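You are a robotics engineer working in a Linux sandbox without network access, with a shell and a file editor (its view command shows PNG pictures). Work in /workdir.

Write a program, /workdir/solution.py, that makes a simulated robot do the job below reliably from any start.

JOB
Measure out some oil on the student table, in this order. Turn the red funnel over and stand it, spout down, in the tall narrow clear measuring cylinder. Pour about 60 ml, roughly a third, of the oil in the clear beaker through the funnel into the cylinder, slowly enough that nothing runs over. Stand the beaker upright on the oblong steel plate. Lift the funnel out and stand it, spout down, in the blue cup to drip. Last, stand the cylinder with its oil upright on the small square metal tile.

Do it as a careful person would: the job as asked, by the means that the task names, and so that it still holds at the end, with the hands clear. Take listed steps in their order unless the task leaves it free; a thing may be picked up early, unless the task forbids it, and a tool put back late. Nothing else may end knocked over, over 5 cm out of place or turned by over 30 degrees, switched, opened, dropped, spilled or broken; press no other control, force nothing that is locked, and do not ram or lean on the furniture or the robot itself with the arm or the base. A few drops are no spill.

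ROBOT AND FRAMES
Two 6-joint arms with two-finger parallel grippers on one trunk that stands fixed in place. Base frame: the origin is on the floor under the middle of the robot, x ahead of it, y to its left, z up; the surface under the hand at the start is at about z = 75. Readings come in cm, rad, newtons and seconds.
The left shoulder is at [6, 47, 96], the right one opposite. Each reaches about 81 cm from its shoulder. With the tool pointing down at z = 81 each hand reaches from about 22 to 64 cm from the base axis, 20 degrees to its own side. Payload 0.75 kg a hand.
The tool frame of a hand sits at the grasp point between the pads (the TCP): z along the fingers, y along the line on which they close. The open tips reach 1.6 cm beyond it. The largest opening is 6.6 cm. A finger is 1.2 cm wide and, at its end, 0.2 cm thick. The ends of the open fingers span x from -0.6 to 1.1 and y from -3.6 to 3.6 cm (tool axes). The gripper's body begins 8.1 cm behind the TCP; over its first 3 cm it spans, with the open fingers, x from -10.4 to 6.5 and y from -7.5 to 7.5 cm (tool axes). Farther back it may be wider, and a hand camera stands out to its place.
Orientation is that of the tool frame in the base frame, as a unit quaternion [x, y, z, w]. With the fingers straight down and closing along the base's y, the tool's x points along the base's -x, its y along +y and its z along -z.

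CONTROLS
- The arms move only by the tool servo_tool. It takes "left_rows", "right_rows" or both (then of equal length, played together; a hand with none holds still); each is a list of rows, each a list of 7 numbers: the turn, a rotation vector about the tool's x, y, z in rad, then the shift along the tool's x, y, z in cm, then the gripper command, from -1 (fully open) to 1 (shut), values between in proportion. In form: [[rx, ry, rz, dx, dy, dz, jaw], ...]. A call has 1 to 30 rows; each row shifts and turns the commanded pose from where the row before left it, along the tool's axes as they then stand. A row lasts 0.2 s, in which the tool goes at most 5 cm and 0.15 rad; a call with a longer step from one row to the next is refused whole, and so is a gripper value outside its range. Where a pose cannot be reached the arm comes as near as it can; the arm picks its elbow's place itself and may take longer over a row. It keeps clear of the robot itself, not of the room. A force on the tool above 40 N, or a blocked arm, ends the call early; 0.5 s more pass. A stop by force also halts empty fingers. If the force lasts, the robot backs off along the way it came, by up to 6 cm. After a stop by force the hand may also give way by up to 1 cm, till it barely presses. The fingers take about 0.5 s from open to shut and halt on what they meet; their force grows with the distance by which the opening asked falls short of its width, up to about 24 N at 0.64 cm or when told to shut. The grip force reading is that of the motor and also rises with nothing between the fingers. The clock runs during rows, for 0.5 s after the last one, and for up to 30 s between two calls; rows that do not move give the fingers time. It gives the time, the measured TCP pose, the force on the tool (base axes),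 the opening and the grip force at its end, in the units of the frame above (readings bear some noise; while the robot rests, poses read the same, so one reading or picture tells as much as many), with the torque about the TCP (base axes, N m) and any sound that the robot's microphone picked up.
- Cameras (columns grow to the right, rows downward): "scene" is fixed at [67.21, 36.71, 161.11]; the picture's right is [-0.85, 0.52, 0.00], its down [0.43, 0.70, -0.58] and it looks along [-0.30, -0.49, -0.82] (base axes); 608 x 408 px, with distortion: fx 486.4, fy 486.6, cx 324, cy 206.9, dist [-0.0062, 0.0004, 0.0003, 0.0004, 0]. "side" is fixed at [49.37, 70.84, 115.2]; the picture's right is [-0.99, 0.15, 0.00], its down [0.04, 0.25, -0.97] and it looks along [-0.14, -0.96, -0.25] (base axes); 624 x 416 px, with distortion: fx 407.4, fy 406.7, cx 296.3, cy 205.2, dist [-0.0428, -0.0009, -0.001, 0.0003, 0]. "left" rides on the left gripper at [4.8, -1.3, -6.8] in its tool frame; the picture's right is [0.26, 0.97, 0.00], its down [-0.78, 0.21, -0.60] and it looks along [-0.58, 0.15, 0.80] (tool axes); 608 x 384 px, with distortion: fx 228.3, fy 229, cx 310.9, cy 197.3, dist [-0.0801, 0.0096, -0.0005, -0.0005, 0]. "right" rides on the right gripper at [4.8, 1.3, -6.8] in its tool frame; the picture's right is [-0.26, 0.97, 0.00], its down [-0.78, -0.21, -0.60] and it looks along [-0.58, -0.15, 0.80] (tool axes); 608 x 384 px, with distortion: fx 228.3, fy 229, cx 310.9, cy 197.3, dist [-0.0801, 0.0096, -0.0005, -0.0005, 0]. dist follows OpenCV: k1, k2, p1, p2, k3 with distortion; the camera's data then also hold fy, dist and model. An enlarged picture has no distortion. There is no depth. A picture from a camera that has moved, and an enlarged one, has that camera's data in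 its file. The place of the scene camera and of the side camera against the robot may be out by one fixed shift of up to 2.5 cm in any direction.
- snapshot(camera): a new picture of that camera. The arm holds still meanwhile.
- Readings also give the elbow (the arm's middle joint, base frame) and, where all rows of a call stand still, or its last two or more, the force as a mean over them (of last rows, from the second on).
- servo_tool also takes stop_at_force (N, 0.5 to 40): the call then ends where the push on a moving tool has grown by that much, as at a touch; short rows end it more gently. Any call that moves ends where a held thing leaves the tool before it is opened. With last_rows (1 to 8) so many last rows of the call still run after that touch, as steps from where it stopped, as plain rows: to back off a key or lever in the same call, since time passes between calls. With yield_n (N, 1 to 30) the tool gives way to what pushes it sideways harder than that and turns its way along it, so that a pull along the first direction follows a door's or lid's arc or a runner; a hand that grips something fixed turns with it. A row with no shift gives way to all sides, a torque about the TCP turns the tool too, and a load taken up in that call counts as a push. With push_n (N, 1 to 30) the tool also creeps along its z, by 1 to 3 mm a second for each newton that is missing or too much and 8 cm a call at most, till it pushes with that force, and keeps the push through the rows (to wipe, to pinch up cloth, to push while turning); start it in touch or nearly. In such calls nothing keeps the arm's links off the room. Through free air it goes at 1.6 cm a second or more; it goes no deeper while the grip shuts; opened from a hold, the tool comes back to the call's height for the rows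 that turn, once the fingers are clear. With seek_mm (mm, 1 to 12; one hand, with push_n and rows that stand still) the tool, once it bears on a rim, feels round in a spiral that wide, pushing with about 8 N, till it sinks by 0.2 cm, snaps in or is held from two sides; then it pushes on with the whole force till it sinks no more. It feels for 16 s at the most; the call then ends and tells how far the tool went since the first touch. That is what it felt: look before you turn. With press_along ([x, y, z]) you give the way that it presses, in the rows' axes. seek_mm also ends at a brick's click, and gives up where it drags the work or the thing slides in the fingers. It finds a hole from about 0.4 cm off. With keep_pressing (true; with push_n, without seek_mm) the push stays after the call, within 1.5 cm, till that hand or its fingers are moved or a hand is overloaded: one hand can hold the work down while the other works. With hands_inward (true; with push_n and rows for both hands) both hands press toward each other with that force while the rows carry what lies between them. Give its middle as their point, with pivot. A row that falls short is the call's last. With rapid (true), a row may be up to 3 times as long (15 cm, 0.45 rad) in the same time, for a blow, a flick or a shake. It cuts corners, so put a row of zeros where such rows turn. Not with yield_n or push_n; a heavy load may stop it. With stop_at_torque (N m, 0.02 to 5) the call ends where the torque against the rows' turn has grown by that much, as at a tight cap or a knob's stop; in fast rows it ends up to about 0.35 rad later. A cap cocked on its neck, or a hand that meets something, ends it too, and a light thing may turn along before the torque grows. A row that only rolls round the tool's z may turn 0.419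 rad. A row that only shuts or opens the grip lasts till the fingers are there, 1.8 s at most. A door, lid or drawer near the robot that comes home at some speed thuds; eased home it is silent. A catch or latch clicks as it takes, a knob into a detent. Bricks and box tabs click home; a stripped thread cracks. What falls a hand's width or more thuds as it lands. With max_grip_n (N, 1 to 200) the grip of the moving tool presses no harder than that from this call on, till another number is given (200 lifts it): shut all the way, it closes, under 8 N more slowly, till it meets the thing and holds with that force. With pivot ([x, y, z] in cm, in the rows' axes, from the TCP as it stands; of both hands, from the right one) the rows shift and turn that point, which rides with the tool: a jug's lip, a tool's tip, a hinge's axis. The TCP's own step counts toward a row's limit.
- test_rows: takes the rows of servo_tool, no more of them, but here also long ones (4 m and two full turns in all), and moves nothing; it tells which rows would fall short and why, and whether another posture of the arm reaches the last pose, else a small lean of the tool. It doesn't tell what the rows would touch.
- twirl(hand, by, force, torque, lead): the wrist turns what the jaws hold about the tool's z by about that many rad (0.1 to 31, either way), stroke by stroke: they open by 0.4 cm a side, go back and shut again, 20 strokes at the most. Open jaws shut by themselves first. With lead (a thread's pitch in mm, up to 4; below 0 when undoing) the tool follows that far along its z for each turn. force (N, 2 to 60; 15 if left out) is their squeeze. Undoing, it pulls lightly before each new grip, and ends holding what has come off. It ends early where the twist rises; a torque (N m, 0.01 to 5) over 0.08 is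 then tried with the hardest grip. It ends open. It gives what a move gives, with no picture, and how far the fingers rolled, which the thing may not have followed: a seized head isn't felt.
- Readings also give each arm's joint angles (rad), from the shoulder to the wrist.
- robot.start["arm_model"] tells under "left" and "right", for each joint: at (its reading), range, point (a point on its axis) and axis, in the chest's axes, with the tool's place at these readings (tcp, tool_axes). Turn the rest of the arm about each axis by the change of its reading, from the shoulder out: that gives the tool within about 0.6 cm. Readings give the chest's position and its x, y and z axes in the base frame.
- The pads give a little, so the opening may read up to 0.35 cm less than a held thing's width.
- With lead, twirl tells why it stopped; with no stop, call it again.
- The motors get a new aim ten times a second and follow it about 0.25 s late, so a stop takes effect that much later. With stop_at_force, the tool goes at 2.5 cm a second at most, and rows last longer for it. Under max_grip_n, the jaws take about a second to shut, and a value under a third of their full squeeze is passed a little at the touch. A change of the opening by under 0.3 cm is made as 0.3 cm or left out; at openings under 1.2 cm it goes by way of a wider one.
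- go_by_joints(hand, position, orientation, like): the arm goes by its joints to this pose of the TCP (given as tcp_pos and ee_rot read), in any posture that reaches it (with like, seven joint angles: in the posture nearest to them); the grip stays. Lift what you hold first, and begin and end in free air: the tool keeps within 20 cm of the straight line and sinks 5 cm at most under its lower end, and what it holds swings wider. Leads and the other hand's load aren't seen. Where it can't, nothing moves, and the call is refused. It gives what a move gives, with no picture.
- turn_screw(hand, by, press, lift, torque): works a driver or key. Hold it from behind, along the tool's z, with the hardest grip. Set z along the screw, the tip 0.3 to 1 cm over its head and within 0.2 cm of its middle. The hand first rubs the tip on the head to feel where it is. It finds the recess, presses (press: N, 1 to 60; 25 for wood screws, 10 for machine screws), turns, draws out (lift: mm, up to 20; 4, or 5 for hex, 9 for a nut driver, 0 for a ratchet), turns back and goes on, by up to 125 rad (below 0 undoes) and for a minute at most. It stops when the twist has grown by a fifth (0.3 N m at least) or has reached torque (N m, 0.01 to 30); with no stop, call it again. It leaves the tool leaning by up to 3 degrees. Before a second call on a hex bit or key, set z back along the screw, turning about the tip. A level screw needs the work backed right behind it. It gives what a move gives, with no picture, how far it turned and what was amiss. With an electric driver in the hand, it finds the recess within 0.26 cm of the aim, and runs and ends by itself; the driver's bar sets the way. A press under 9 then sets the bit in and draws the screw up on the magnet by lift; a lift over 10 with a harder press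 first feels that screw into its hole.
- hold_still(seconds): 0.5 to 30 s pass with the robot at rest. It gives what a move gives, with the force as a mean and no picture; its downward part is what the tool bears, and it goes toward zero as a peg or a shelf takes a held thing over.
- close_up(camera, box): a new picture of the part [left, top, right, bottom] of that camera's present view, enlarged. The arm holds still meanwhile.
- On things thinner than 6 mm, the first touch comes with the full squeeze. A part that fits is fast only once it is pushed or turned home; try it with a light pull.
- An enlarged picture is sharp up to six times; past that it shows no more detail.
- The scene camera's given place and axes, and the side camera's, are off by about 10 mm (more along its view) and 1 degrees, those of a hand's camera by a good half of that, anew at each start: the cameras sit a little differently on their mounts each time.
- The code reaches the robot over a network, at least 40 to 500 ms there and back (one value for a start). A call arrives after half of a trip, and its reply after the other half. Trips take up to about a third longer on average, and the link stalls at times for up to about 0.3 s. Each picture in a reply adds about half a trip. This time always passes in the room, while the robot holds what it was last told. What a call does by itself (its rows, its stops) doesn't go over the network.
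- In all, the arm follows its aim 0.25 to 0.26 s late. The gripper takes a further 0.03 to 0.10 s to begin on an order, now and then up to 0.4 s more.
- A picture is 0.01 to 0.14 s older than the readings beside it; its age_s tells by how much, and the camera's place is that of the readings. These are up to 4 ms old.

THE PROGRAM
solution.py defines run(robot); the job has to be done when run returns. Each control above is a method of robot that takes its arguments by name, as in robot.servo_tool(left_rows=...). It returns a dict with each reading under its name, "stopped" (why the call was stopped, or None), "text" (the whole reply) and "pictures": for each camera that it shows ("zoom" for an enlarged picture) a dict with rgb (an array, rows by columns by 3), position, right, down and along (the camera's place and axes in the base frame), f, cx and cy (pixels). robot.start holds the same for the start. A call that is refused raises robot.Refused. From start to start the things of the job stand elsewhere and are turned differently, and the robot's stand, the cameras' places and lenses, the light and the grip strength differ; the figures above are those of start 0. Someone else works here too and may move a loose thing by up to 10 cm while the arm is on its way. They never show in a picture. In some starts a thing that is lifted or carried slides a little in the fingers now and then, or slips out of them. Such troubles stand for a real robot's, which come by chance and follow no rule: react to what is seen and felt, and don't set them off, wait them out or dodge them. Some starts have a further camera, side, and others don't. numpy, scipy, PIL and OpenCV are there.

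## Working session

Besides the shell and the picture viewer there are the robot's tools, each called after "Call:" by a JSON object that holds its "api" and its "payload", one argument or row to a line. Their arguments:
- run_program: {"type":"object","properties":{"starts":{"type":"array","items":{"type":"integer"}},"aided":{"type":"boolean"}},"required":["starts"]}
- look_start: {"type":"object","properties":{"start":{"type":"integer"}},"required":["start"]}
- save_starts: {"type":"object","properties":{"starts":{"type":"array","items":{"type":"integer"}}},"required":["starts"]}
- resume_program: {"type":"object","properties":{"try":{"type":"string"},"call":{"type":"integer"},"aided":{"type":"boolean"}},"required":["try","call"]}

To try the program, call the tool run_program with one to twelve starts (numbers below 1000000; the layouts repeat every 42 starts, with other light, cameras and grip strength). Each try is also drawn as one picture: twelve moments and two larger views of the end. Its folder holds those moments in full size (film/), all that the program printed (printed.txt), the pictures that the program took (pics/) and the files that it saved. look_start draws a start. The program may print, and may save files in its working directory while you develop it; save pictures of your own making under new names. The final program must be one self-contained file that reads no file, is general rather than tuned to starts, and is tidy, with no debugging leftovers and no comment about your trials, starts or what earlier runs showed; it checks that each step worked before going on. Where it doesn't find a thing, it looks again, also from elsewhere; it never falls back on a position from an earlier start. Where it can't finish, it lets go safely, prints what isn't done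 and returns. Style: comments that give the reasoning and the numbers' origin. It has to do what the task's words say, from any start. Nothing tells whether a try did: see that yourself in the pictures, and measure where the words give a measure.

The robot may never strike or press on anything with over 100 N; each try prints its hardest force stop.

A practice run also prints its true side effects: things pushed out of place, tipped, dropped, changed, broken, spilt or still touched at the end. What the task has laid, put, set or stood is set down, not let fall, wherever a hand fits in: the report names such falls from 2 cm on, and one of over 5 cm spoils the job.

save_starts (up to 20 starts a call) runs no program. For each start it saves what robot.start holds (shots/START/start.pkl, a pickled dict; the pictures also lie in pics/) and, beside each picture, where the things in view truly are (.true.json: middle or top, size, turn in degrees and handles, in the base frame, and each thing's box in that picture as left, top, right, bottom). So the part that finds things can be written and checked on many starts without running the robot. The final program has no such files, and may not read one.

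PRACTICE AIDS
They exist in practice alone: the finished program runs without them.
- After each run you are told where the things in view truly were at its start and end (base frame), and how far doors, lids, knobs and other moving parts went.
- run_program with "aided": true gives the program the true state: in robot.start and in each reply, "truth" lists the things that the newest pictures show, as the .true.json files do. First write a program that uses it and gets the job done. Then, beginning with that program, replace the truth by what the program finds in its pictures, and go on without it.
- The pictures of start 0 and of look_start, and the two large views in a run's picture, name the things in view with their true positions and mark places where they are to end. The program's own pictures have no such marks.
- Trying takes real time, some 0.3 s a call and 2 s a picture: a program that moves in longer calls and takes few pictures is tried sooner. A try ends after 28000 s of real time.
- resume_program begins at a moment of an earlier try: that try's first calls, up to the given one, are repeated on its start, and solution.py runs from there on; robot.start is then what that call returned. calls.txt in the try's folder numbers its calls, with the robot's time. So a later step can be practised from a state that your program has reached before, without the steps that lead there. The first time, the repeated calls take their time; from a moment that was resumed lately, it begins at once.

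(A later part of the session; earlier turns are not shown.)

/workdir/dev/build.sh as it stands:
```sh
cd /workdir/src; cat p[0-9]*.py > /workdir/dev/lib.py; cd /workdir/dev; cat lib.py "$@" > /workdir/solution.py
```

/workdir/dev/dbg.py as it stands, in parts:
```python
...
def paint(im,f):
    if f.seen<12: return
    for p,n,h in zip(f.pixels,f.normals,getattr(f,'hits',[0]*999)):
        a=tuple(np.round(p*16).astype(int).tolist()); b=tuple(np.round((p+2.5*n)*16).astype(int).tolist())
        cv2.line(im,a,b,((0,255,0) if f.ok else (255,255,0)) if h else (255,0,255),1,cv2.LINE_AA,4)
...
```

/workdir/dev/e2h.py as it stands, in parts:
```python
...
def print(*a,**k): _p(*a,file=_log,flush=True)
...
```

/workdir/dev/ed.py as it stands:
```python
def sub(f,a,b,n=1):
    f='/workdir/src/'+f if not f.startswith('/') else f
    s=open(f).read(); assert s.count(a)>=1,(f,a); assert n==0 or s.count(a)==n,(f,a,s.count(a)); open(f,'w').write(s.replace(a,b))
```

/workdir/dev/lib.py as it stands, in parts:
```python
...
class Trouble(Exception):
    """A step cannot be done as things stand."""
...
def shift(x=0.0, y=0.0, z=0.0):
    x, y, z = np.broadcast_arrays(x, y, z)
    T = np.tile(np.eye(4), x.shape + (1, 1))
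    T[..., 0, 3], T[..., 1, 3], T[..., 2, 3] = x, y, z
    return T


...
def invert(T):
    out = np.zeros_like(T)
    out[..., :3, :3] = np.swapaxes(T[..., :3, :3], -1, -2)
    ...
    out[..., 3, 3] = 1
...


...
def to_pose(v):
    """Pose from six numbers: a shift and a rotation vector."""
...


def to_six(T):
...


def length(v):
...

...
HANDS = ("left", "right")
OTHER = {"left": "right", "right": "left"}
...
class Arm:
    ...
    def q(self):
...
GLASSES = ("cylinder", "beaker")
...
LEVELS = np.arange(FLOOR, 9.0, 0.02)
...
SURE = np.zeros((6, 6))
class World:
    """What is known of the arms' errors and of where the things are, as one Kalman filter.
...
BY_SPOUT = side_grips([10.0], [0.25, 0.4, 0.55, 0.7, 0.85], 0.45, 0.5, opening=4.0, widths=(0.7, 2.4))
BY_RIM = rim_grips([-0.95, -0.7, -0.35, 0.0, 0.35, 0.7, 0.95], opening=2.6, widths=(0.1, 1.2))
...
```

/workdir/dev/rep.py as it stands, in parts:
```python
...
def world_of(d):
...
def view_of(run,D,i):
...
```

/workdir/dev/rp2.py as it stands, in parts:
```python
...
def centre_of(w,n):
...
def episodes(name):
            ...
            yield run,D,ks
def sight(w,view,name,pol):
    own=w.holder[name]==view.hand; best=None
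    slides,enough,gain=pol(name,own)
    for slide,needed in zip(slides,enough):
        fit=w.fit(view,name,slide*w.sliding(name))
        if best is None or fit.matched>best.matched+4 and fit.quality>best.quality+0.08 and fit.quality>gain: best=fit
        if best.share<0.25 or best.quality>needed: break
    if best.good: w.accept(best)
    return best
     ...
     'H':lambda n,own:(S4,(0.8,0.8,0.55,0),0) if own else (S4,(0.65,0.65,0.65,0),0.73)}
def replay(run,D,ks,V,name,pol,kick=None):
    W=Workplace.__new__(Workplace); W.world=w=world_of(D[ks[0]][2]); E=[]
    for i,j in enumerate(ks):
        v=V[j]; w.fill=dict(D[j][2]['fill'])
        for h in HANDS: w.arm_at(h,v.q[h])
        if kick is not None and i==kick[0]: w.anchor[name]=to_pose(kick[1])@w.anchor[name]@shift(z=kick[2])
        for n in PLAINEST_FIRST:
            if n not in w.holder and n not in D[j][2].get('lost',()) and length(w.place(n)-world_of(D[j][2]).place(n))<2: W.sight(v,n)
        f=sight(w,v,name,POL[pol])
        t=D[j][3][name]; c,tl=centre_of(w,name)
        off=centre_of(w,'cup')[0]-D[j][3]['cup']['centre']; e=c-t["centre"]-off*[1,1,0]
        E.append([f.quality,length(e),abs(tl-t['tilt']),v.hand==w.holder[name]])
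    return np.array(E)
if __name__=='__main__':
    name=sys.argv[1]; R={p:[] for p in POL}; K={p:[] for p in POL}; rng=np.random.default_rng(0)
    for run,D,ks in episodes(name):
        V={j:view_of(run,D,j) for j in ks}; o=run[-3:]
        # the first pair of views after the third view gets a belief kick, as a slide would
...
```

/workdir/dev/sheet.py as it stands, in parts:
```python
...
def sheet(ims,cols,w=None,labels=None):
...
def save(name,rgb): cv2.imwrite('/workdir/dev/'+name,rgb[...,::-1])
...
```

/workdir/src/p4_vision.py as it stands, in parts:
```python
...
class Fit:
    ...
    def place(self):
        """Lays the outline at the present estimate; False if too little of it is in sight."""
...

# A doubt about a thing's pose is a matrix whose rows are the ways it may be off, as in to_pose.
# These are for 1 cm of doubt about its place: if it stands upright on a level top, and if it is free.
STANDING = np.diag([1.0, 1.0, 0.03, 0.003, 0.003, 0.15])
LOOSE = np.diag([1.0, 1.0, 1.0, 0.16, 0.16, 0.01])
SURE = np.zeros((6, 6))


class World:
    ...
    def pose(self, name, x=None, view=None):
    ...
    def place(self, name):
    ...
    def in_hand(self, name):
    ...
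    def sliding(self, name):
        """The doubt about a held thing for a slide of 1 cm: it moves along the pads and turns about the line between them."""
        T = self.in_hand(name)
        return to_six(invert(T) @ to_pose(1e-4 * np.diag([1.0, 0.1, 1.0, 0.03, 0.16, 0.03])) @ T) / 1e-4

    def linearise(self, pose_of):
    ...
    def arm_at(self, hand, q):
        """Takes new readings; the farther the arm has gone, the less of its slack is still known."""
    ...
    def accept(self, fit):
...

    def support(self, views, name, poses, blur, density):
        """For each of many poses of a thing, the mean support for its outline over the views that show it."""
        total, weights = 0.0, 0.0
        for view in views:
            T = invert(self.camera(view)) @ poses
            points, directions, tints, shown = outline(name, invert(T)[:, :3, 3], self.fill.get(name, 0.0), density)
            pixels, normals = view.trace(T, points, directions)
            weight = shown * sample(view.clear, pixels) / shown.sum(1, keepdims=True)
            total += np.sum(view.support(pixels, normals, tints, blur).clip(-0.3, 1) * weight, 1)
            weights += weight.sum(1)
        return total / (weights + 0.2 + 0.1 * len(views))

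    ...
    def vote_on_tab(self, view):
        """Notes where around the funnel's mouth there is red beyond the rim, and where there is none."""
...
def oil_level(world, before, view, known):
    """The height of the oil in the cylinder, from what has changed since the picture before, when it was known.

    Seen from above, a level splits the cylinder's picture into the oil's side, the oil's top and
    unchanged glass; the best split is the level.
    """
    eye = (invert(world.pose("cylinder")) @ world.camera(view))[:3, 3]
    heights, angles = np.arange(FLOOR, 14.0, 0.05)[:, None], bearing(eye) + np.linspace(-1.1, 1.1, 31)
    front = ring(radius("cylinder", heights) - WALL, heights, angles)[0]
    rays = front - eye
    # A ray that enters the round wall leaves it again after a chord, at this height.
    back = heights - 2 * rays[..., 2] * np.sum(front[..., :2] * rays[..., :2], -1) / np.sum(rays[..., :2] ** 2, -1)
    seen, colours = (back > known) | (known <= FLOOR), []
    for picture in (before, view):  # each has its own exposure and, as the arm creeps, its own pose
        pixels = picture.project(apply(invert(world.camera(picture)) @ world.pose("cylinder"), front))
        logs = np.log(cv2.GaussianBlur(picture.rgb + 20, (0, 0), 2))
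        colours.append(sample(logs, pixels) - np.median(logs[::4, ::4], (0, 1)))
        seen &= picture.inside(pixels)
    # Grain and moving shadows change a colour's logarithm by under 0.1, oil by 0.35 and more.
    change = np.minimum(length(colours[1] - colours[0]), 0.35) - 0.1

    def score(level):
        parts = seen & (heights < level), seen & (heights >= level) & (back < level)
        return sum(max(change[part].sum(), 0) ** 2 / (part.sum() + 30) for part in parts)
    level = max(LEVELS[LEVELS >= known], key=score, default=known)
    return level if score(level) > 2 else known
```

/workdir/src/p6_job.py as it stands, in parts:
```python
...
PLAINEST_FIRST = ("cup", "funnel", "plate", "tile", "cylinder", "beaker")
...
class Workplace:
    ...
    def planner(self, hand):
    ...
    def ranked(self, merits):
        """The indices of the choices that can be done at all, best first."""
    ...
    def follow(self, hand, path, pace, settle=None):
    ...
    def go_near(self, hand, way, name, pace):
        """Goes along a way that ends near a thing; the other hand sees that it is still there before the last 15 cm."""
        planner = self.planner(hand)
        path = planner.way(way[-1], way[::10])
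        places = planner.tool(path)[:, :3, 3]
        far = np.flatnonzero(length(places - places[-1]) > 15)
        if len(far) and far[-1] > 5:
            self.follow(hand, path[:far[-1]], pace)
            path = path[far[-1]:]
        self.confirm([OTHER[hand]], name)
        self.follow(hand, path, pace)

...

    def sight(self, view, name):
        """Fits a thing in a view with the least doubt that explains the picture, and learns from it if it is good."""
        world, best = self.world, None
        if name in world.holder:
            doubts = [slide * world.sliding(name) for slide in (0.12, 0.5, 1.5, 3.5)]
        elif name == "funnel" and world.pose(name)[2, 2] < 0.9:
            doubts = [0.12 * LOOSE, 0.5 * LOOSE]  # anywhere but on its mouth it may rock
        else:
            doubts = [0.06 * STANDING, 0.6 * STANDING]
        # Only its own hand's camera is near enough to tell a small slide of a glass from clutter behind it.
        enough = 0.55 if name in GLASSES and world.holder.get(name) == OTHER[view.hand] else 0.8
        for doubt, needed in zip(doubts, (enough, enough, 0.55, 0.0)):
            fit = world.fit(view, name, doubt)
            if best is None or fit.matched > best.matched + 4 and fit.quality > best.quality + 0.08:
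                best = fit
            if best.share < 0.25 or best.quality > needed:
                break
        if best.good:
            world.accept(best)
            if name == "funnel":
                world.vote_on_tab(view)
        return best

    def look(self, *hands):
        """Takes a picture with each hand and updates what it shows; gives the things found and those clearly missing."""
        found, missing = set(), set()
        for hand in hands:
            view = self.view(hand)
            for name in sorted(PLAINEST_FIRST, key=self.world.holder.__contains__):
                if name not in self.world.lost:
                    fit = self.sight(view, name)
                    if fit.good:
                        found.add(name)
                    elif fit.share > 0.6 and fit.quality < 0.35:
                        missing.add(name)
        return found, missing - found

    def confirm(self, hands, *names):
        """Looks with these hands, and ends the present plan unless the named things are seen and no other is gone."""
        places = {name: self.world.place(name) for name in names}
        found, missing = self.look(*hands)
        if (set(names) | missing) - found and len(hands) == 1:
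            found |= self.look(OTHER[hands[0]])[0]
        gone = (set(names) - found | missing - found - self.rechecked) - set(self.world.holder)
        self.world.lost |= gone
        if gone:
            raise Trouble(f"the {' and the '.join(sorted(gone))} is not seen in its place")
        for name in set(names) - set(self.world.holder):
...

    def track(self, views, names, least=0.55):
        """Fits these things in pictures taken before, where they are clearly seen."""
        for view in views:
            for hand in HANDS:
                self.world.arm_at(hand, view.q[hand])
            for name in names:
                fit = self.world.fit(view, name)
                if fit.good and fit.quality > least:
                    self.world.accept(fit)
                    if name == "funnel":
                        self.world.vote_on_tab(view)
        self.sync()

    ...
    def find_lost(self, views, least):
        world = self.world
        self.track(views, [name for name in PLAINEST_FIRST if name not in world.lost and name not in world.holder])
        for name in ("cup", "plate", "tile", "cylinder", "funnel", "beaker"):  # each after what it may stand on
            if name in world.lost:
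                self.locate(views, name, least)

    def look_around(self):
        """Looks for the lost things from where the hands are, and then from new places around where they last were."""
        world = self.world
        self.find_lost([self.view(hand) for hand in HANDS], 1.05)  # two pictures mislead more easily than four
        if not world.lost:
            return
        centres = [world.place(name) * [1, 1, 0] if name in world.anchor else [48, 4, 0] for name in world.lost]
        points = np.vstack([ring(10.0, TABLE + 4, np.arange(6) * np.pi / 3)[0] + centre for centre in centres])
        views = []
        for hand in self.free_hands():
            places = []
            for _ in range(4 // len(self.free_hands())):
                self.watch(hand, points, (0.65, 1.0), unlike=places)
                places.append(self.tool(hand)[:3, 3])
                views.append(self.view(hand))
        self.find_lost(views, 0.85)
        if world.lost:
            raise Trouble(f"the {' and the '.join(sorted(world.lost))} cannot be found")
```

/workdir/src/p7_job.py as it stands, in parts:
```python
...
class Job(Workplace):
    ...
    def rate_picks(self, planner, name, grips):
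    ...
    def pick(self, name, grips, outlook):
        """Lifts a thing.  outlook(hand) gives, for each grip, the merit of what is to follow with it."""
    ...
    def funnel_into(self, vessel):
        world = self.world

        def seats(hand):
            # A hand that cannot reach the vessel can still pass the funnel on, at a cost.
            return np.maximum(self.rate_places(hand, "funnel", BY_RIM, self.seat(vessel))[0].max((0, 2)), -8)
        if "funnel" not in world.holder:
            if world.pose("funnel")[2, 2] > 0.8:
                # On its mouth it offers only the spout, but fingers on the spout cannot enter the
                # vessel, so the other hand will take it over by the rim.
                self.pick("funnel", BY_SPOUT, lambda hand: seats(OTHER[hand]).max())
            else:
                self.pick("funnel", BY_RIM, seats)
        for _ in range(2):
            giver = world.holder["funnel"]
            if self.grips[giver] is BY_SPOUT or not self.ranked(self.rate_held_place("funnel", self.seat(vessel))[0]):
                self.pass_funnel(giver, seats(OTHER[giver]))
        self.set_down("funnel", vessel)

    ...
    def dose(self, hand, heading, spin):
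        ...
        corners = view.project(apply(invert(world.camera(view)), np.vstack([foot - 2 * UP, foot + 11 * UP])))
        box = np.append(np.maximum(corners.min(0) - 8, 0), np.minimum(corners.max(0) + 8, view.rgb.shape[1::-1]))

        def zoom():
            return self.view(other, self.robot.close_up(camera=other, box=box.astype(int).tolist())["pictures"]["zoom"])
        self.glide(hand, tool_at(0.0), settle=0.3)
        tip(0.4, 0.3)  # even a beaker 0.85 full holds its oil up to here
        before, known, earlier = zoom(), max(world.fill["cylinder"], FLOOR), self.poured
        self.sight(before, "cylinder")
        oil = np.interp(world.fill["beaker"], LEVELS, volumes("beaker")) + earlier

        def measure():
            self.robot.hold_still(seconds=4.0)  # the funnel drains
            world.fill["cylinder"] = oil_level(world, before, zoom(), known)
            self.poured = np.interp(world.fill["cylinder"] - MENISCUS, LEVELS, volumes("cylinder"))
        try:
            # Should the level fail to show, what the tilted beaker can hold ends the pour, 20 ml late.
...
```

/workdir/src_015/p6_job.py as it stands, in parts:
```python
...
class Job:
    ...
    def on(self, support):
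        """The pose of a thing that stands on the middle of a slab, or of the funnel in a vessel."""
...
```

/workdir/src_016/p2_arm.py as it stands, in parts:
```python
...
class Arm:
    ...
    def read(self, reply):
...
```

```bash
cd /workdir; cp -r src src_024; cd dev; cat > e1.py <<'EOF'
from ed import sub
# --- oil level by the colour of the change ---
sub('p4_vision.py','''    # Grain and moving shadows change a colour's logarithm by under 0.1, oil by 0.35 and more.
    change = np.minimum(length(colours[1] - colours[0]), 0.35) - 0.1

    def score(level):
        parts = seen & (heights < level), seen & (heights >= level) & (back < level)
        return sum(max(change[part].sum(), 0) ** 2 / (part.sum() + 30) for part in parts)
    level = max(LEVELS[LEVELS >= known], key=score, default=known)
    return level if score(level) > 2 else known
''','''    # The oil's side turns the picture orange and its top turns it dark: the colours' logarithms fall by
    # 0.3 to 0.7.  Grain and moving shadows change them by about 0.1, so a part counts from 0.2 on.
    change = np.clip(colours[1] - colours[0], -0.7, 0.1)

    def score(level):
        parts = seen & (heights < level), seen & (heights >= level) & (back < level)
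        return sum(np.sum(change[part].sum(0) ** 2) / (part.sum() + 30) - 0.2 ** 2 * part.sum() for part in parts)
    level = max(LEVELS[LEVELS >= known], key=score, default=known)
    return level if score(level) > 20 else known
''')
# --- fits judged over both views ---
sub('p4_vision.py','''# A doubt about a thing's pose is a matrix''','''def absent(fits):
    """Whether these fits show that a thing has gone: none finds it, and one has its place in plain sight."""
    return not any(fit.good for fit in fits) and any(fit.share > 0.6 and fit.quality < 0.35 for fit in fits)


# A doubt about a thing's pose is a matrix''')
s=open('/workdir/src/p6_job.py').read()
a=s.index('    def sight(self, view, name):'); b=s.index('    def track(self')
s=s[:a]+'''    def look(self, *hands):
        """Takes a picture with each hand and learns from it; gives the things found and those clearly gone."""
        world, views = self.world, [self.view(hand) for hand in hands]
        fits = {name: world.sight(views, name)
                for name in sorted(PLAINEST_FIRST, key=world.holder.__contains__) if name not in world.lost}
        return ({name for name in fits if any(fit.good for fit in fits[name])},
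                {name for name in fits if absent(fits[name])})

    def confirm(self, hands, *names):
        """Looks with these hands, and ends the present plan if a named thing is not in its place or any is gone."""
        world = self.world
        places = {name: world.place(name) for name in names}
        found, missing = self.look(*hands)
        if (set(names) | missing) - found and len(hands) == 1:
            found |= self.look(OTHER[hands[0]])[0]
        gone = (set(names) | missing - self.rechecked) - found - set(world.holder)
        world.lost |= gone
        if gone:
            raise Trouble(f"not seen in place: {', '.join(sorted(gone))}")
        for name in names:
            if length(world.place(name) - places[name]) > 2:
                raise Trouble(f"the {name} has moved")

'''+s[b:]
open('/workdir/src/p6_job.py','w').write(s)
sub('p4_vision.py','''    def support(self, views, name, poses, blur, density):''','''    def doubts(self, name):
        """How much a thing may have moved since it was last seen, from the likeliest case on."""
        if name in self.holder:
            return [slide * self.sliding(name) for slide in (0.12, 0.5, 1.5, 3.5)]
        if name == "funnel" and self.pose(name)[2, 2] < 0.9:
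            return [0.12 * LOOSE, 0.5 * LOOSE]  # anywhere but on its mouth it may rock
        return [0.06 * STANDING, 0.6 * STANDING]

    def sight(self, views, name):
        """Fits a thing in one or two views with the least doubt that explains them, and learns from the good fits.

        Clutter behind a glass can feign a slide in one view, so a larger doubt has to do clearly better over both.
        """
        x, P, doubts, best = self.x, self.P, self.doubts(name), None
        for doubt, order in itertools.product(doubts, itertools.permutations(views)):
            self.x, self.P, fits = x, P.copy(), []
            for view, allowed in zip(order, (doubt, doubts[0])):
                fits.append(self.fit(view, name, allowed))
                if fits[-1].good:
                    self.accept(fits[-1])
            matched = sum(fit.matched for fit in fits)
            quality = matched / (sum(fit.seen for fit in fits) + 4)
            if best is None or matched > best[0] + 4 and quality > best[1] + 0.08:
                best = matched, quality, fits, self.x, self.P
            if best[1] > 0.8 or max(fit.share for fit in best[2]) < 0.25:
                break
        fits, self.x, self.P = best[2:]
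        for fit in fits:
            if fit.good and name == "funnel":
                self.vote_on_tab(fit.view)
        return fits

    def support(self, views, name, poses, blur, density):''')
sub('p7_job.py','self.sight(before, "cylinder")','world.sight([before], "cylinder")')
sub('p6_job.py','''        """Goes along a way that ends near a thing; the other hand sees that it is still there before the last 15 cm."""''',
'''        """Goes along a way that ends near a thing, and sees before the last 15 cm that it and the load are in place."""''')
sub('p6_job.py','''        self.confirm([OTHER[hand]], name)
        self.follow(hand, path, pace)''','''        self.confirm(HANDS, name, *self.world.holder)
        self.follow(hand, path, pace)''')
sub('p6_job.py','''        self.track(views, [name for name in PLAINEST_FIRST if name not in world.lost and name not in world.holder])
''','''        standing = [name for name in PLAINEST_FIRST if name not in world.lost and name not in world.holder]
        self.track(views, standing)
        world.lost |= {name for name in standing if absent([world.fit(view, name) for view in views])}
''')
sub('p6_job.py','''            raise Trouble(f"the {' and the '.join(sorted(world.lost))} cannot be found")''','''            raise Trouble(f"not found: {', '.join(sorted(world.lost))}")''')
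# --- a lying funnel ---
sub('p7_job.py','''            if world.pose("funnel")[2, 2] > 0.8:
                # On its mouth it offers only the spout, but fingers on the spout cannot enter the
                # vessel, so the other hand will take it over by the rim.
                self.pick("funnel", BY_SPOUT, lambda hand: seats(OTHER[hand]).max())
            else:
                self.pick("funnel", BY_RIM, seats)
''','''            if any(self.ranked(self.rate_picks(self.planner(hand), "funnel", BY_RIM)[0]) for hand in HANDS):
                self.pick("funnel", BY_RIM, seats)
            else:
                # On its mouth it offers only the spout, but fingers on the spout cannot enter the
                # vessel, so the other hand will take it over by the rim.
                self.pick("funnel", BY_SPOUT, lambda hand: seats(OTHER[hand]).max())
''')
EOF
python e1.py; bash build.sh; python - <<'EOF'
import re
s=open('rp2.py').read()
a=s.index("def sight("); b=s.index("def replay")
s=s[:a]+"POL={'N':0}\n"+'''def replay(run,D,ks,V,name,pol,kick=None):
    w=world_of(D[ks[0]][2]); E=[]; i=0
    while i<len(ks):
        js=ks[i:i+2] if i+1<len(ks) and D[ks[i+1]][0]==D[ks[i]][0]+1 and V[ks[i]].hand!=V[ks[i+1]].hand else ks[i:i+1]
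        j=js[-1]; vs=[V[j] for j in js]; w.fill=dict(D[j][2]['fill'])
        for h in HANDS: w.arm_at(h,vs[0].q[h])
        if kick is not None and i==kick[0]: w.anchor[name]=to_pose(kick[1])@w.anchor[name]@shift(z=kick[2])
        for n in PLAINEST_FIRST:
            if n not in w.holder and n not in D[j][2].get('lost',()) and length(w.place(n)-world_of(D[j][2]).place(n))<2: w.sight(vs,n)
        i+=len(js)
        if len(js)==1: continue
        f=w.sight(vs,name)
        t=D[j][3][name]; c,tl=centre_of(w,name)
        off=centre_of(w,'cup')[0]-D[j][3]['cup']['centre']; e=c-t["centre"]-off*[1,1,0]
        E.append([f[0].quality,length(e),abs(tl-t['tilt']),0])
    return np.array(E)
'''+s[s.index("if __name__"):]
open('rp3.py','w').write(s)
EOF
export OMP_NUM_THREADS=1; (timeout 560 python rp3.py beaker > o1.txt 2>&1 &  timeout 560 python rp3.py cylinder > o2.txt 2>&1; wait); cat o1.txt o2.txt
```

```text
252 | N 1.4 2 k1.4 2 kick 0.07 0.6
268 | N 0.5 4 k0.3 2 kick 0.00 2.1
303 | N 0.4 1 k0.6 0 kick 0.15 2.0
306 | N 0.6 1 k0.7 6 kick 0.14 2.4
317 | N 0.7 0 k0.4 1 kick -0.00 2.2
333 | N 0.4 2 k0.3 3 kick 0.01 2.0
340 | N 0.6 1 k0.5 4 kick 0.22 1.6
347 | N 3.0 14 k2.1 9 kick -0.07 1.3
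359 | N 0.8 1 k0.9 1 kick -0.03 1.8
371 | N 0.9 3 k0.5 6 kick -0.16 1.7
400 | N 0.5 2 k0.5 1 kick 0.25 2.5
402 | N 0.6 1 k0.5 1 kick -0.17 1.8
403 | N 0.5 3 k0.5 0 kick 0.10 0.8
404 | N 1.0 2 k0.6 6 kick 0.18 1.6
408 | N 0.9 2 k0.7 4 kick -0.12 2.3
409 | N 0.6 4 k0.6 4 kick -0.23 1.2
N [0.65 0.53 1.29] [ 3.05 13.64] [0.7  3.11] [2.13 9.18]
252 | N 0.4 3 k0.4 2 kick 0.07 0.6
252 | N 0.5 1 k0.5 1 kick 0.00 2.1
268 | N 0.2 1 k0.2 0 kick 0.15 2.0
268 | N 0.3 1 k0.2 0 kick 0.14 2.4
303 | N 0.6 1 k1.1 2 kick -0.00 2.2
303 | N 1.1 1 k0.6 1 kick 0.01 2.0
306 | N 0.4 1 k0.3 1 kick 0.22 1.6
317 | N 3.0 2 k1.0 1 kick -0.07 1.3
333 | N 0.4 1 k1.1 4 kick -0.03 1.8
340 | N 0.4 1 k0.5 4 kick -0.16 1.7
347 | N 0.3 1 k0.3 0 kick 0.25 2.5
359 | N 0.4 1 k0.4 2 kick -0.17 1.8
371 | N 0.6 0 k0.5 0 kick 0.10 0.8
400 | N 0.8 2 k0.8 2 kick 0.18 1.6
402 | N 0.3 0 k0.5 1 kick -0.12 2.3
403 | N 0.6 0 k0.3 0 kick -0.23 1.2
404 | N 0.4 1 k0.6 1 kick 0.08 1.7
406 | N 1.0 4 k0.8 2 kick 0.08 1.3
N [0.57 0.48 0.72] [3.01 3.58] [0.56 1.35] [1.14 3.8 ]
```

```bash
cd /workdir/dev; cat > rp4.py <<'EOF'
from rp3 import *
import rp3
name,want=sys.argv[1:3]
ims=[]
_fit=World.fit
def fit(s,view,n,doubt=SURE):
    f=_fit(s,view,n,doubt)
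    if n==name: print(f' {view.hand[0]}{np.abs(doubt).max():.1f} {f.matched}/{f.seen}',end='')
    return f
World.fit=fit
_s=World.sight
def sight(s,views,n):
    r=_s(s,views,n)
    if n==name:
        print('  =>',[(f.view.hand[0],f.matched,f.seen) for f in r])
        for f in sorted(r,key=lambda f:f.view.hand): im=f.view.rgb.astype(np.uint8); paint(im,f); ims.append(im)
    return r
World.sight=sight
for run,D,ks in episodes(name):
    if run.endswith(want):
        V={j:view_of(run,D,j) for j in ks}; print(replay(run,D,ks,V,name,'N'))
save('s1.png',sheet(ims[:12],4,608))
EOF
python rp4.py cylinder 317; cp s1.png s2.png; python rp4.py beaker 347
```

```text
 l0.2 15/27 r0.2 64/74 r0.2 64/74 l0.2 12/29 l0.8 14/25 r0.2 64/74 r0.8 64/74 l0.2 13/29 l2.4 17/25 r0.2 53/75 r2.4 64/74 l0.2 14/28 l5.6 18/48 r0.2 64/74 r5.6 64/74 l0.2 15/29  => [('l', 15, 27), ('r', 64, 74)]
 l0.2 12/29 r0.2 50/74 r0.2 50/74 l0.2 11/29 l0.8 13/28 r0.2 50/74 r0.8 58/72 l0.2 12/27 l2.4 10/26 r0.2 50/74 r2.4 60/73 l0.2 11/26 l5.6 6/22 r0.2 50/74 r5.6 69/72 l0.2 8/22  => [('r', 69, 72), ('l', 8, 22)]
 l0.2 5/21 r0.2 63/70 r0.2 63/70 l0.2 7/24 l0.9 12/22 r0.2 63/70 r0.9 64/70 l0.2 8/22 l2.7 9/19 r0.2 63/70 r2.7 61/70 l0.2 9/26 l6.4 13/49 r0.2 63/70 r6.4 61/68 l0.2 9/26  => [('l', 5, 21), ('r', 63, 70)]
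[[0.48 1.14 0.08 0.  ]
 [0.91 2.78 2.31 0.  ]
 [0.2  3.01 0.76 0.  ]]
 l0.1 40/53 r0.1 53/56  => [('l', 40, 53), ('r', 53, 56)]
 l0.1 26/54 r0.1 35/59 r0.1 35/59 l0.1 31/54 l0.4 29/54 r0.1 35/59 r0.4 35/61 l0.1 31/54 l1.3 29/53 r0.1 30/57 r1.3 35/56 l0.1 27/53 l3.1 34/53 r0.1 31/57 r3.1 42/54 l0.1 24/48  => [('r', 42, 54), ('l', 24, 48)]
 l0.1 11/40 r0.1 6/15 r0.1 6/15 l0.1 11/40 l0.5 20/48 r0.1 6/15 r0.5 8/16 l0.1 11/40 l1.5 31/49 r0.1 14/18 r1.5 8/14 l0.1 11/40 l3.4 29/47 r0.1 13/17 r3.4 17/51 l0.1 11/40  => [('l', 31, 49), ('r', 14, 18)]
 l0.1 31/49 r0.1 15/15 r0.1 15/15 l0.1 31/49 l0.4 32/49 r0.1 15/15 r0.4 15/15 l0.1 31/49 l1.3 31/49 r0.1 15/15 r1.3 16/16 l0.1 31/49 l3.1 30/48 r0.1 14/14 r3.1 16/16 l0.1 31/49  => [('l', 31, 49), ('r', 15, 15)]
[[ 0.7   0.31  0.37  0.  ]
 [ 0.72  3.05 13.64  0.  ]
 [ 0.58  0.31  0.52  0.  ]
 [ 0.58  0.45  0.25  0.  ]]
```

View /workdir/dev/s1.png

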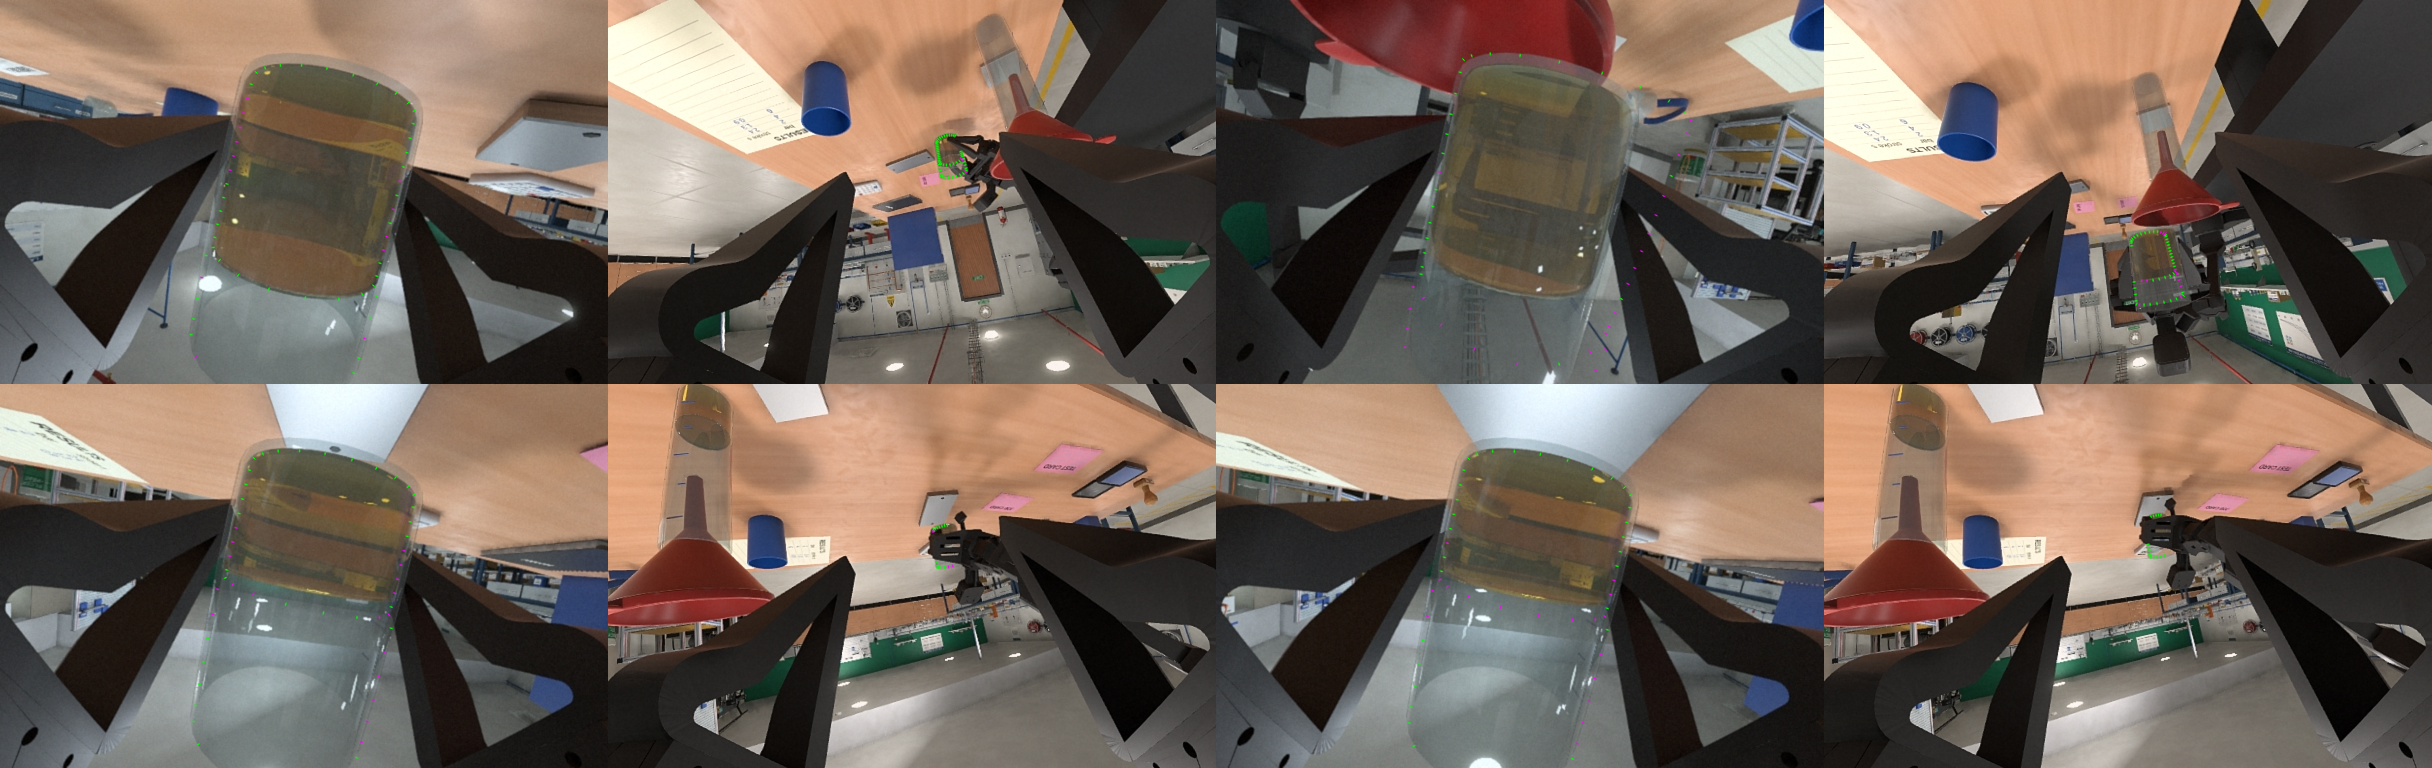

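View /workdir/dev/s2.png

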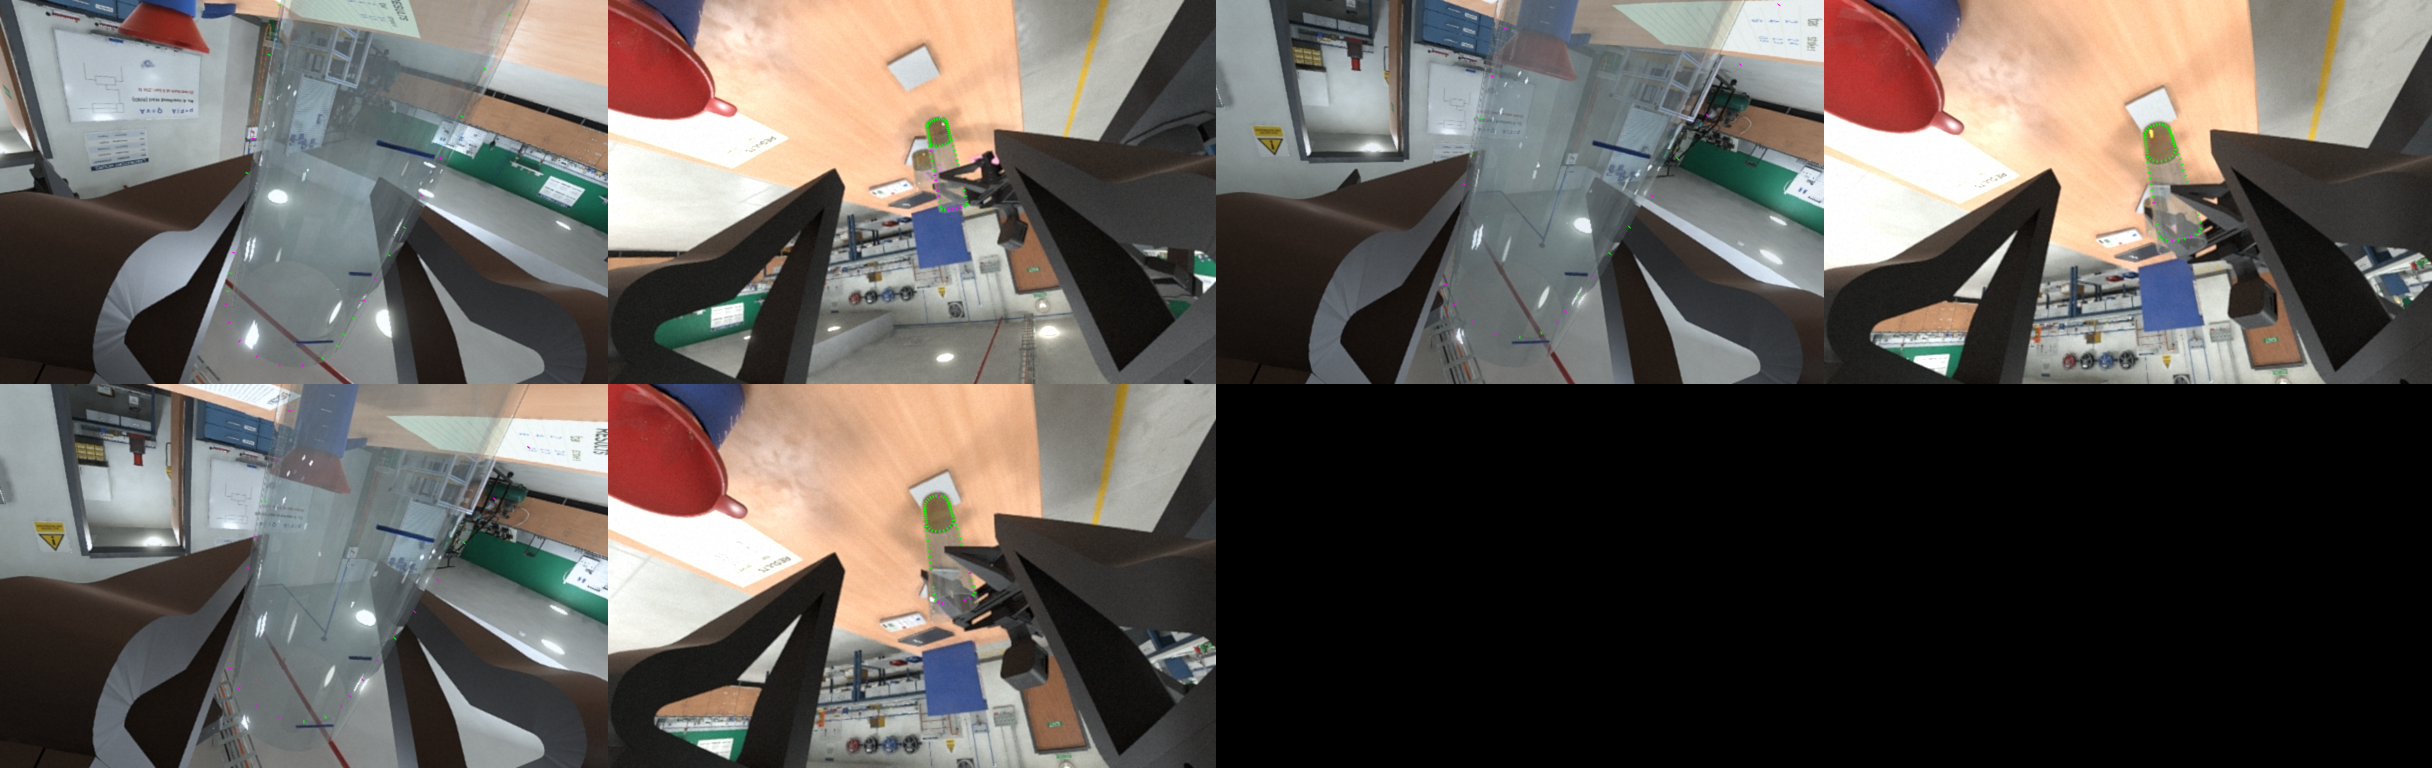

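```bash
cd /workdir/dev; cat > e2.py <<'EOF'
from ed import sub
sub('p4_vision.py','''        """The doubt about a held thing for a slide of 1 cm: it moves along the pads and turns about the line between them."""
        T = self.in_hand(name)
        return to_six(invert(T) @ to_pose(1e-4 * np.diag([1.0, 0.1, 1.0, 0.03, 0.16, 0.03])) @ T) / 1e-4
''','''        """The doubt about a held thing for a slide of 1 cm along the pads, which may also turn it between them."""
        T = self.in_hand(name)
        # The pads stay on a diameter of a glass, so that can move far only along its own axis.
        along, turning = (0.15, 0.1) if name in GLASSES else (1.0, 0.16)
        ways = to_pose(1e-4 * np.diag([along, 0.1, along, 0.02, turning, 0.02]))
        return np.vstack([to_six(invert(T) @ ways @ T) / 1e-4, [0, 0, 1 - along, 0, 0, 0]])
''')
sub('p4_vision.py','if best[1] > 0.8 or','if best[1] > ENOUGH or')
sub('p4_vision.py','quality > best[1] + 0.08:','quality > best[1] + GAIN:')
sub('p4_vision.py','SURE = np.zeros((6, 6))','SURE = np.zeros((6, 6))\nENOUGH,GAIN=0.8,0.08')
EOF
python e2.py; bash build.sh; sed -i "s/^POL={'N':0}/POL={'N':(0.8,0.08),'O':(0.7,0.08),'P':(0.75,0.12)}/; s/    w=world_of(D\[ks\[0\]\]\[2\]); E=\[\]; i=0/    w=world_of(D[ks[0]][2]); E=[]; i=0; lib.ENOUGH,lib.GAIN=POL[pol]/" rp3.py
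export OMP_NUM_THREADS=1; (timeout 570 python rp3.py beaker > o1.txt 2>&1 &  timeout 570 python rp3.py cylinder > o2.txt 2>&1; wait); cat o1.txt o2.txt
```

```text
252 | N 1.1 2 k1.4 2 | O 1.1 2 k1.4 2 | P 1.1 1 k1.4 1 kick 0.07 0.6
268 | N 0.5 4 k0.3 2 | O 0.5 4 k0.3 2 | P 0.5 4 k0.3 2 kick 0.00 2.1
303 | N 0.4 1 k0.8 0 | O 0.4 1 k0.8 0 | P 0.5 1 k0.8 0 kick 0.15 2.0
306 | N 0.5 1 k0.7 3 | O 0.5 1 k0.7 3 | P 0.5 2 k0.7 3 kick 0.14 2.4
317 | N 0.7 1 k0.5 1 | O 0.7 1 k0.5 1 | P 0.7 1 k0.5 1 kick -0.00 2.2
333 | N 0.5 3 k0.8 1 | O 0.5 3 k0.8 1 | P 0.4 3 k0.8 1 kick 0.01 2.0
340 | N 0.7 1 k0.7 4 | O 0.7 1 k0.7 4 | P 0.7 1 k0.7 4 kick 0.22 1.6
347 | N 0.6 0 k1.3 13 | O 0.6 0 k1.3 13 | P 0.6 0 k1.7 3 kick -0.07 1.3
359 | N 0.7 1 k0.7 0 | O 0.7 1 k0.7 0 | P 0.7 1 k0.7 0 kick -0.03 1.8
371 | N 0.6 1 k0.4 0 | O 0.6 1 k0.4 0 | P 0.6 4 k0.6 5 kick -0.16 1.7
400 | N 0.6 2 k0.4 0 | O 0.6 2 k0.5 0 | P 0.6 2 k0.6 2 kick 0.25 2.5
402 | N 0.6 1 k0.5 1 | O 0.6 1 k0.5 1 | P 0.6 1 k0.5 1 kick -0.17 1.8
403 | N 0.6 4 k0.6 1 | O 0.6 4 k0.6 1 | P 0.6 4 k0.5 0 kick 0.10 0.8
404 | N 0.6 1 k0.4 8 | O 0.6 1 k0.4 8 | P 0.6 1 k0.4 8 kick 0.18 1.6
408 | N 0.9 2 k0.7 1 | O 0.9 2 k0.7 1 | P 0.9 2 k0.7 1 kick -0.12 2.3
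409 | N 0.8 0 k0.7 2 | O 0.8 0 k0.7 2 | P 0.8 1 k0.7 2 kick -0.23 1.2
N [0.63 0.5  0.89] [1.11 4.09] [0.68 2.55] [ 1.39 13.5 ]
O [0.63 0.5  0.88] [1.11 4.09] [0.68 2.55] [ 1.39 13.5 ]
P [0.62 0.51 0.89] [1.08 4.09] [0.72 2.19] [1.75 8.33]
252 | N 0.3 2 k0.3 0 | O 0.3 2 k0.3 0 | P 0.3 0 k0.4 3 kick 0.07 0.6
252 | N 0.4 1 k0.5 1 | O 0.4 1 k0.5 1 | P 0.4 1 k0.5 1 kick 0.00 2.1
268 | N 0.2 1 k0.3 0 | O 0.2 1 k0.3 0 | P 0.2 1 k0.3 0 kick 0.15 2.0
268 | N 0.4 1 k0.2 1 | O 0.4 1 k0.2 1 | P 0.4 1 k0.2 1 kick 0.14 2.4
303 | N 0.6 1 k1.1 2 | O 0.6 1 k1.1 2 | P 0.6 1 k1.1 1 kick -0.00 2.2
303 | N 0.6 1 k0.5 1 | O 0.6 1 k0.5 1 | P 0.6 1 k0.5 1 kick 0.01 2.0
306 | N 0.4 1 k0.5 0 | O 0.4 1 k0.5 0 | P 0.3 2 k0.5 3 kick 0.22 1.6
317 | N 2.8 3 k1.6 1 | O 2.8 3 k1.6 1 | P 2.8 3 k0.6 2 kick -0.07 1.3
333 | N 0.4 1 k0.2 1 | O 0.4 1 k0.2 1 | P 0.4 1 k0.2 1 kick -0.03 1.8
340 | N 0.4 1 k0.2 0 | O 0.4 1 k0.2 0 | P 0.4 1 k0.2 0 kick -0.16 1.7
347 | N 0.3 1 k0.3 0 | O 0.3 1 k0.3 0 | P 0.3 1 k0.3 0 kick 0.25 2.5
359 | N 0.4 1 k0.3 1 | O 0.4 1 k0.3 1 | P 0.4 1 k0.3 1 kick -0.17 1.8
371 | N 0.5 0 k0.5 0 | O 0.5 0 k0.5 0 | P 0.5 0 k0.5 0 kick 0.10 0.8
400 | N 0.6 0 k1.2 4 | O 0.4 1 k1.2 4 | P 0.4 1 k1.2 4 kick 0.18 1.6
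402 | N 0.3 1 k0.2 0 | O 0.3 1 k0.2 0 | P 0.3 1 k0.2 0 kick -0.12 2.3
403 | N 0.4 1 k1.0 0 | O 0.4 1 k1.0 0 | P 0.4 1 k1.0 0 kick -0.23 1.2
404 | N 0.4 1 k0.4 1 | O 0.4 1 k0.4 1 | P 0.4 1 k0.4 1 kick 0.08 1.7
406 | N 0.8 3 k0.3 0 | O 0.8 3 k0.3 0 | P 0.8 3 k0.3 0 kick 0.08 1.3
N [0.57 0.45 0.63] [2.79 3.33] [0.54 0.81] [1.58 3.96]
O [0.55 0.44 0.65] [2.79 3.33] [0.53 0.81] [1.58 3.96]
P [0.53 0.44 0.66] [2.79 3.33] [0.49 1.14] [1.15 3.96]
```

```bash
cd /workdir/dev; cat > rp5.py <<'EOF'
from rp3 import *
name,want=sys.argv[1:3]
ims=[]
_fit=World.fit
def fit(s,view,n,doubt=SURE):
    f=_fit(s,view,n,doubt)
    if n==name:
        print(f' {view.hand[0]}{np.abs(doubt).max():.1f} {f.matched}/{f.seen}',f.change if view.hand!=s.holder[n] else '',end='\n' if view.hand!=s.holder[n] else '')
        if view.hand!=s.holder[n]:
            c=f.pixels.mean(0).astype(int); x0,y0=max(c[0]-45,0),max(c[1]-70,0)
            im=cv2.resize(view.rgb.astype(np.uint8)[y0:y0+150,x0:x0+90],None,fx=4,fy=4,interpolation=cv2.INTER_CUBIC)
            for p,h in zip(f.pixels,f.hits): cv2.circle(im,tuple(((p-[x0,y0]+0.5)*4).astype(int).tolist()),2,(0,255,0) if h else (255,0,255),-1)
            ims.append(im)
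    return f
World.fit=fit
_s=World.sight
def sight(s,views,n):
    r=_s(s,views,n)
    if n==name: print('  =>',[(f.view.hand[0],f.matched,f.seen) for f in r],centre_of(s,n),s.fill)
    return r
World.sight=sight
for run,D,ks in episodes(name):
    if run.endswith(want):
        V={j:view_of(run,D,j) for j in ks}; print(replay(run,D,ks,V,name,'O')); print([D[k][3][name]['centre'] for k in ks]); print(centre_of(world_of(D[ks[-1]][2]),'cup')[0]-D[ks[-1]][3]['cup']['centre'])
save('s1.png',np.hstack([ims[i] for i in (0,1,6,7,8,-1)]))
EOF
python rp5.py cylinder 317; grep -A22 "pick cylinder" ../runs/023_start317/log.txt | tail -14 | cut -c1-150
```

```text
 l0.1 13/27  r0.1 64/74 [ 0.02  0.11  0.01 -0.02 -0.01  0.  ]
  => [('l', 13, 27), ('r', 64, 74)] (array([57.83, 10.35, 87.68]), np.float64(1.0827218255882076)) {'beaker': np.float64(3.8025521707370387), 'cylinder': np.float64(4.110000000000003)}
 l0.1 12/29  r0.1 49/74 [-0.    0.05 -0.1   0.01 -0.01 -0.02]
 r0.1 49/74 [-0.    0.05 -0.1   0.01 -0.01 -0.02]
 l0.1 12/29  l0.5 11/29  r0.1 49/74 [-0.    0.05 -0.1   0.01 -0.01 -0.02]
 r0.5 51/74 [ 0.01  0.12 -0.18  0.01 -0.01 -0.01]
 l0.1 11/29  l1.5 11/27  r0.1 49/74 [-0.    0.05 -0.1   0.01 -0.01 -0.02]
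 r1.5 55/73 [ 0.01  0.23 -0.3   0.   -0.02 -0.  ]
 l0.1 14/28  l3.5 9/23  r0.1 49/74 [-0.    0.05 -0.1   0.01 -0.01 -0.02]
 r3.5 68/72 [-0.2   1.68 -1.6   0.09 -0.   -0.04]
 l0.1 9/26   => [('r', 68, 72), ('l', 9, 26)] (array([56.37,  0.34, 87.49]), np.float64(5.3279392848016665)) {'beaker': np.float64(3.8025521707370387), 'cylinder': np.float64(4.110000000000003)}
 l0.1 8/23  r0.1 64/72 [ 0.04 -0.06 -0.16 -0.03 -0.01  0.03]
  => [('l', 8, 23), ('r', 64, 72)] (array([56.8 ,  0.31, 84.61]), np.float64(4.724705621350528)) {'beaker': np.float64(3.8025521707370387), 'cylinder': np.float64(4.110000000000003)}
[[0.42 1.14 0.08 0.  ]
 [0.89 2.52 3.33 0.  ]
 [0.3  2.79 1.72 0.  ]]
[[57.0, 10.2, 87.8], [56.9, 10.2, 87.8], [56.9, 10.2, 87.9], [55.5, -0.5, 89.3], [55.5, -0.5, 89.3], [55.9, -0.8, 86.4], [55.8, -0.9, 86.4]]
[ 0.44 -0.88 -0.01]
   v79 l  cup* 25/29 fun* 32/36 cyl!* 10/29 cyl!* 14/29
  [222] shut left 4.58 miss 0.85
   v80 l  fun* 39/41 cyl!* 15/28 cyl!* 13/25 cyl!* 15/25
   v81 r  fun* 19/25 pla* 26/37 til* 40/40 bea* 51/58 cyl* 64/74
   err  cyl [ 0.93  0.16 -0.12] tilt 1/1 z79.3
[225 t449] set_down cylinder tile
  [226] go r [ 0.5   0.48  1.13  0.26  1.21 -0.99] tcp [ 53. -18. 100.] miss 0.18
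   v82 r  cup* 14/14 fun* 23/33 pla* 26/38 til* 40/40 bea* 49/59 cyl* 59/74
   err  cyl [ 0.92  0.29 -0.27] tilt 2/1 z79.3
  [228] go l [ 0.67  0.81  1.33 -0.84 -0.54  0.69] tcp [56. -1. 93.] miss 0.33
   v83 l  cup!* 0/11 fun* 39/42 cyl!* 11/29 cyl!* 12/25 cyl!* 12/24
   v84 r  cup* 14/14 fun* 26/32 pla* 31/36 til* 33/40 bea* 40/44 cyl* 58/72
   err  cyl [ 0.73  0.43 -0.55] tilt 2/2 z80.6
   v85 l  cup* 21/24 fun* 29/37 cyl!* 11/27 cyl!* 12/27 cyl!* 9/26
```

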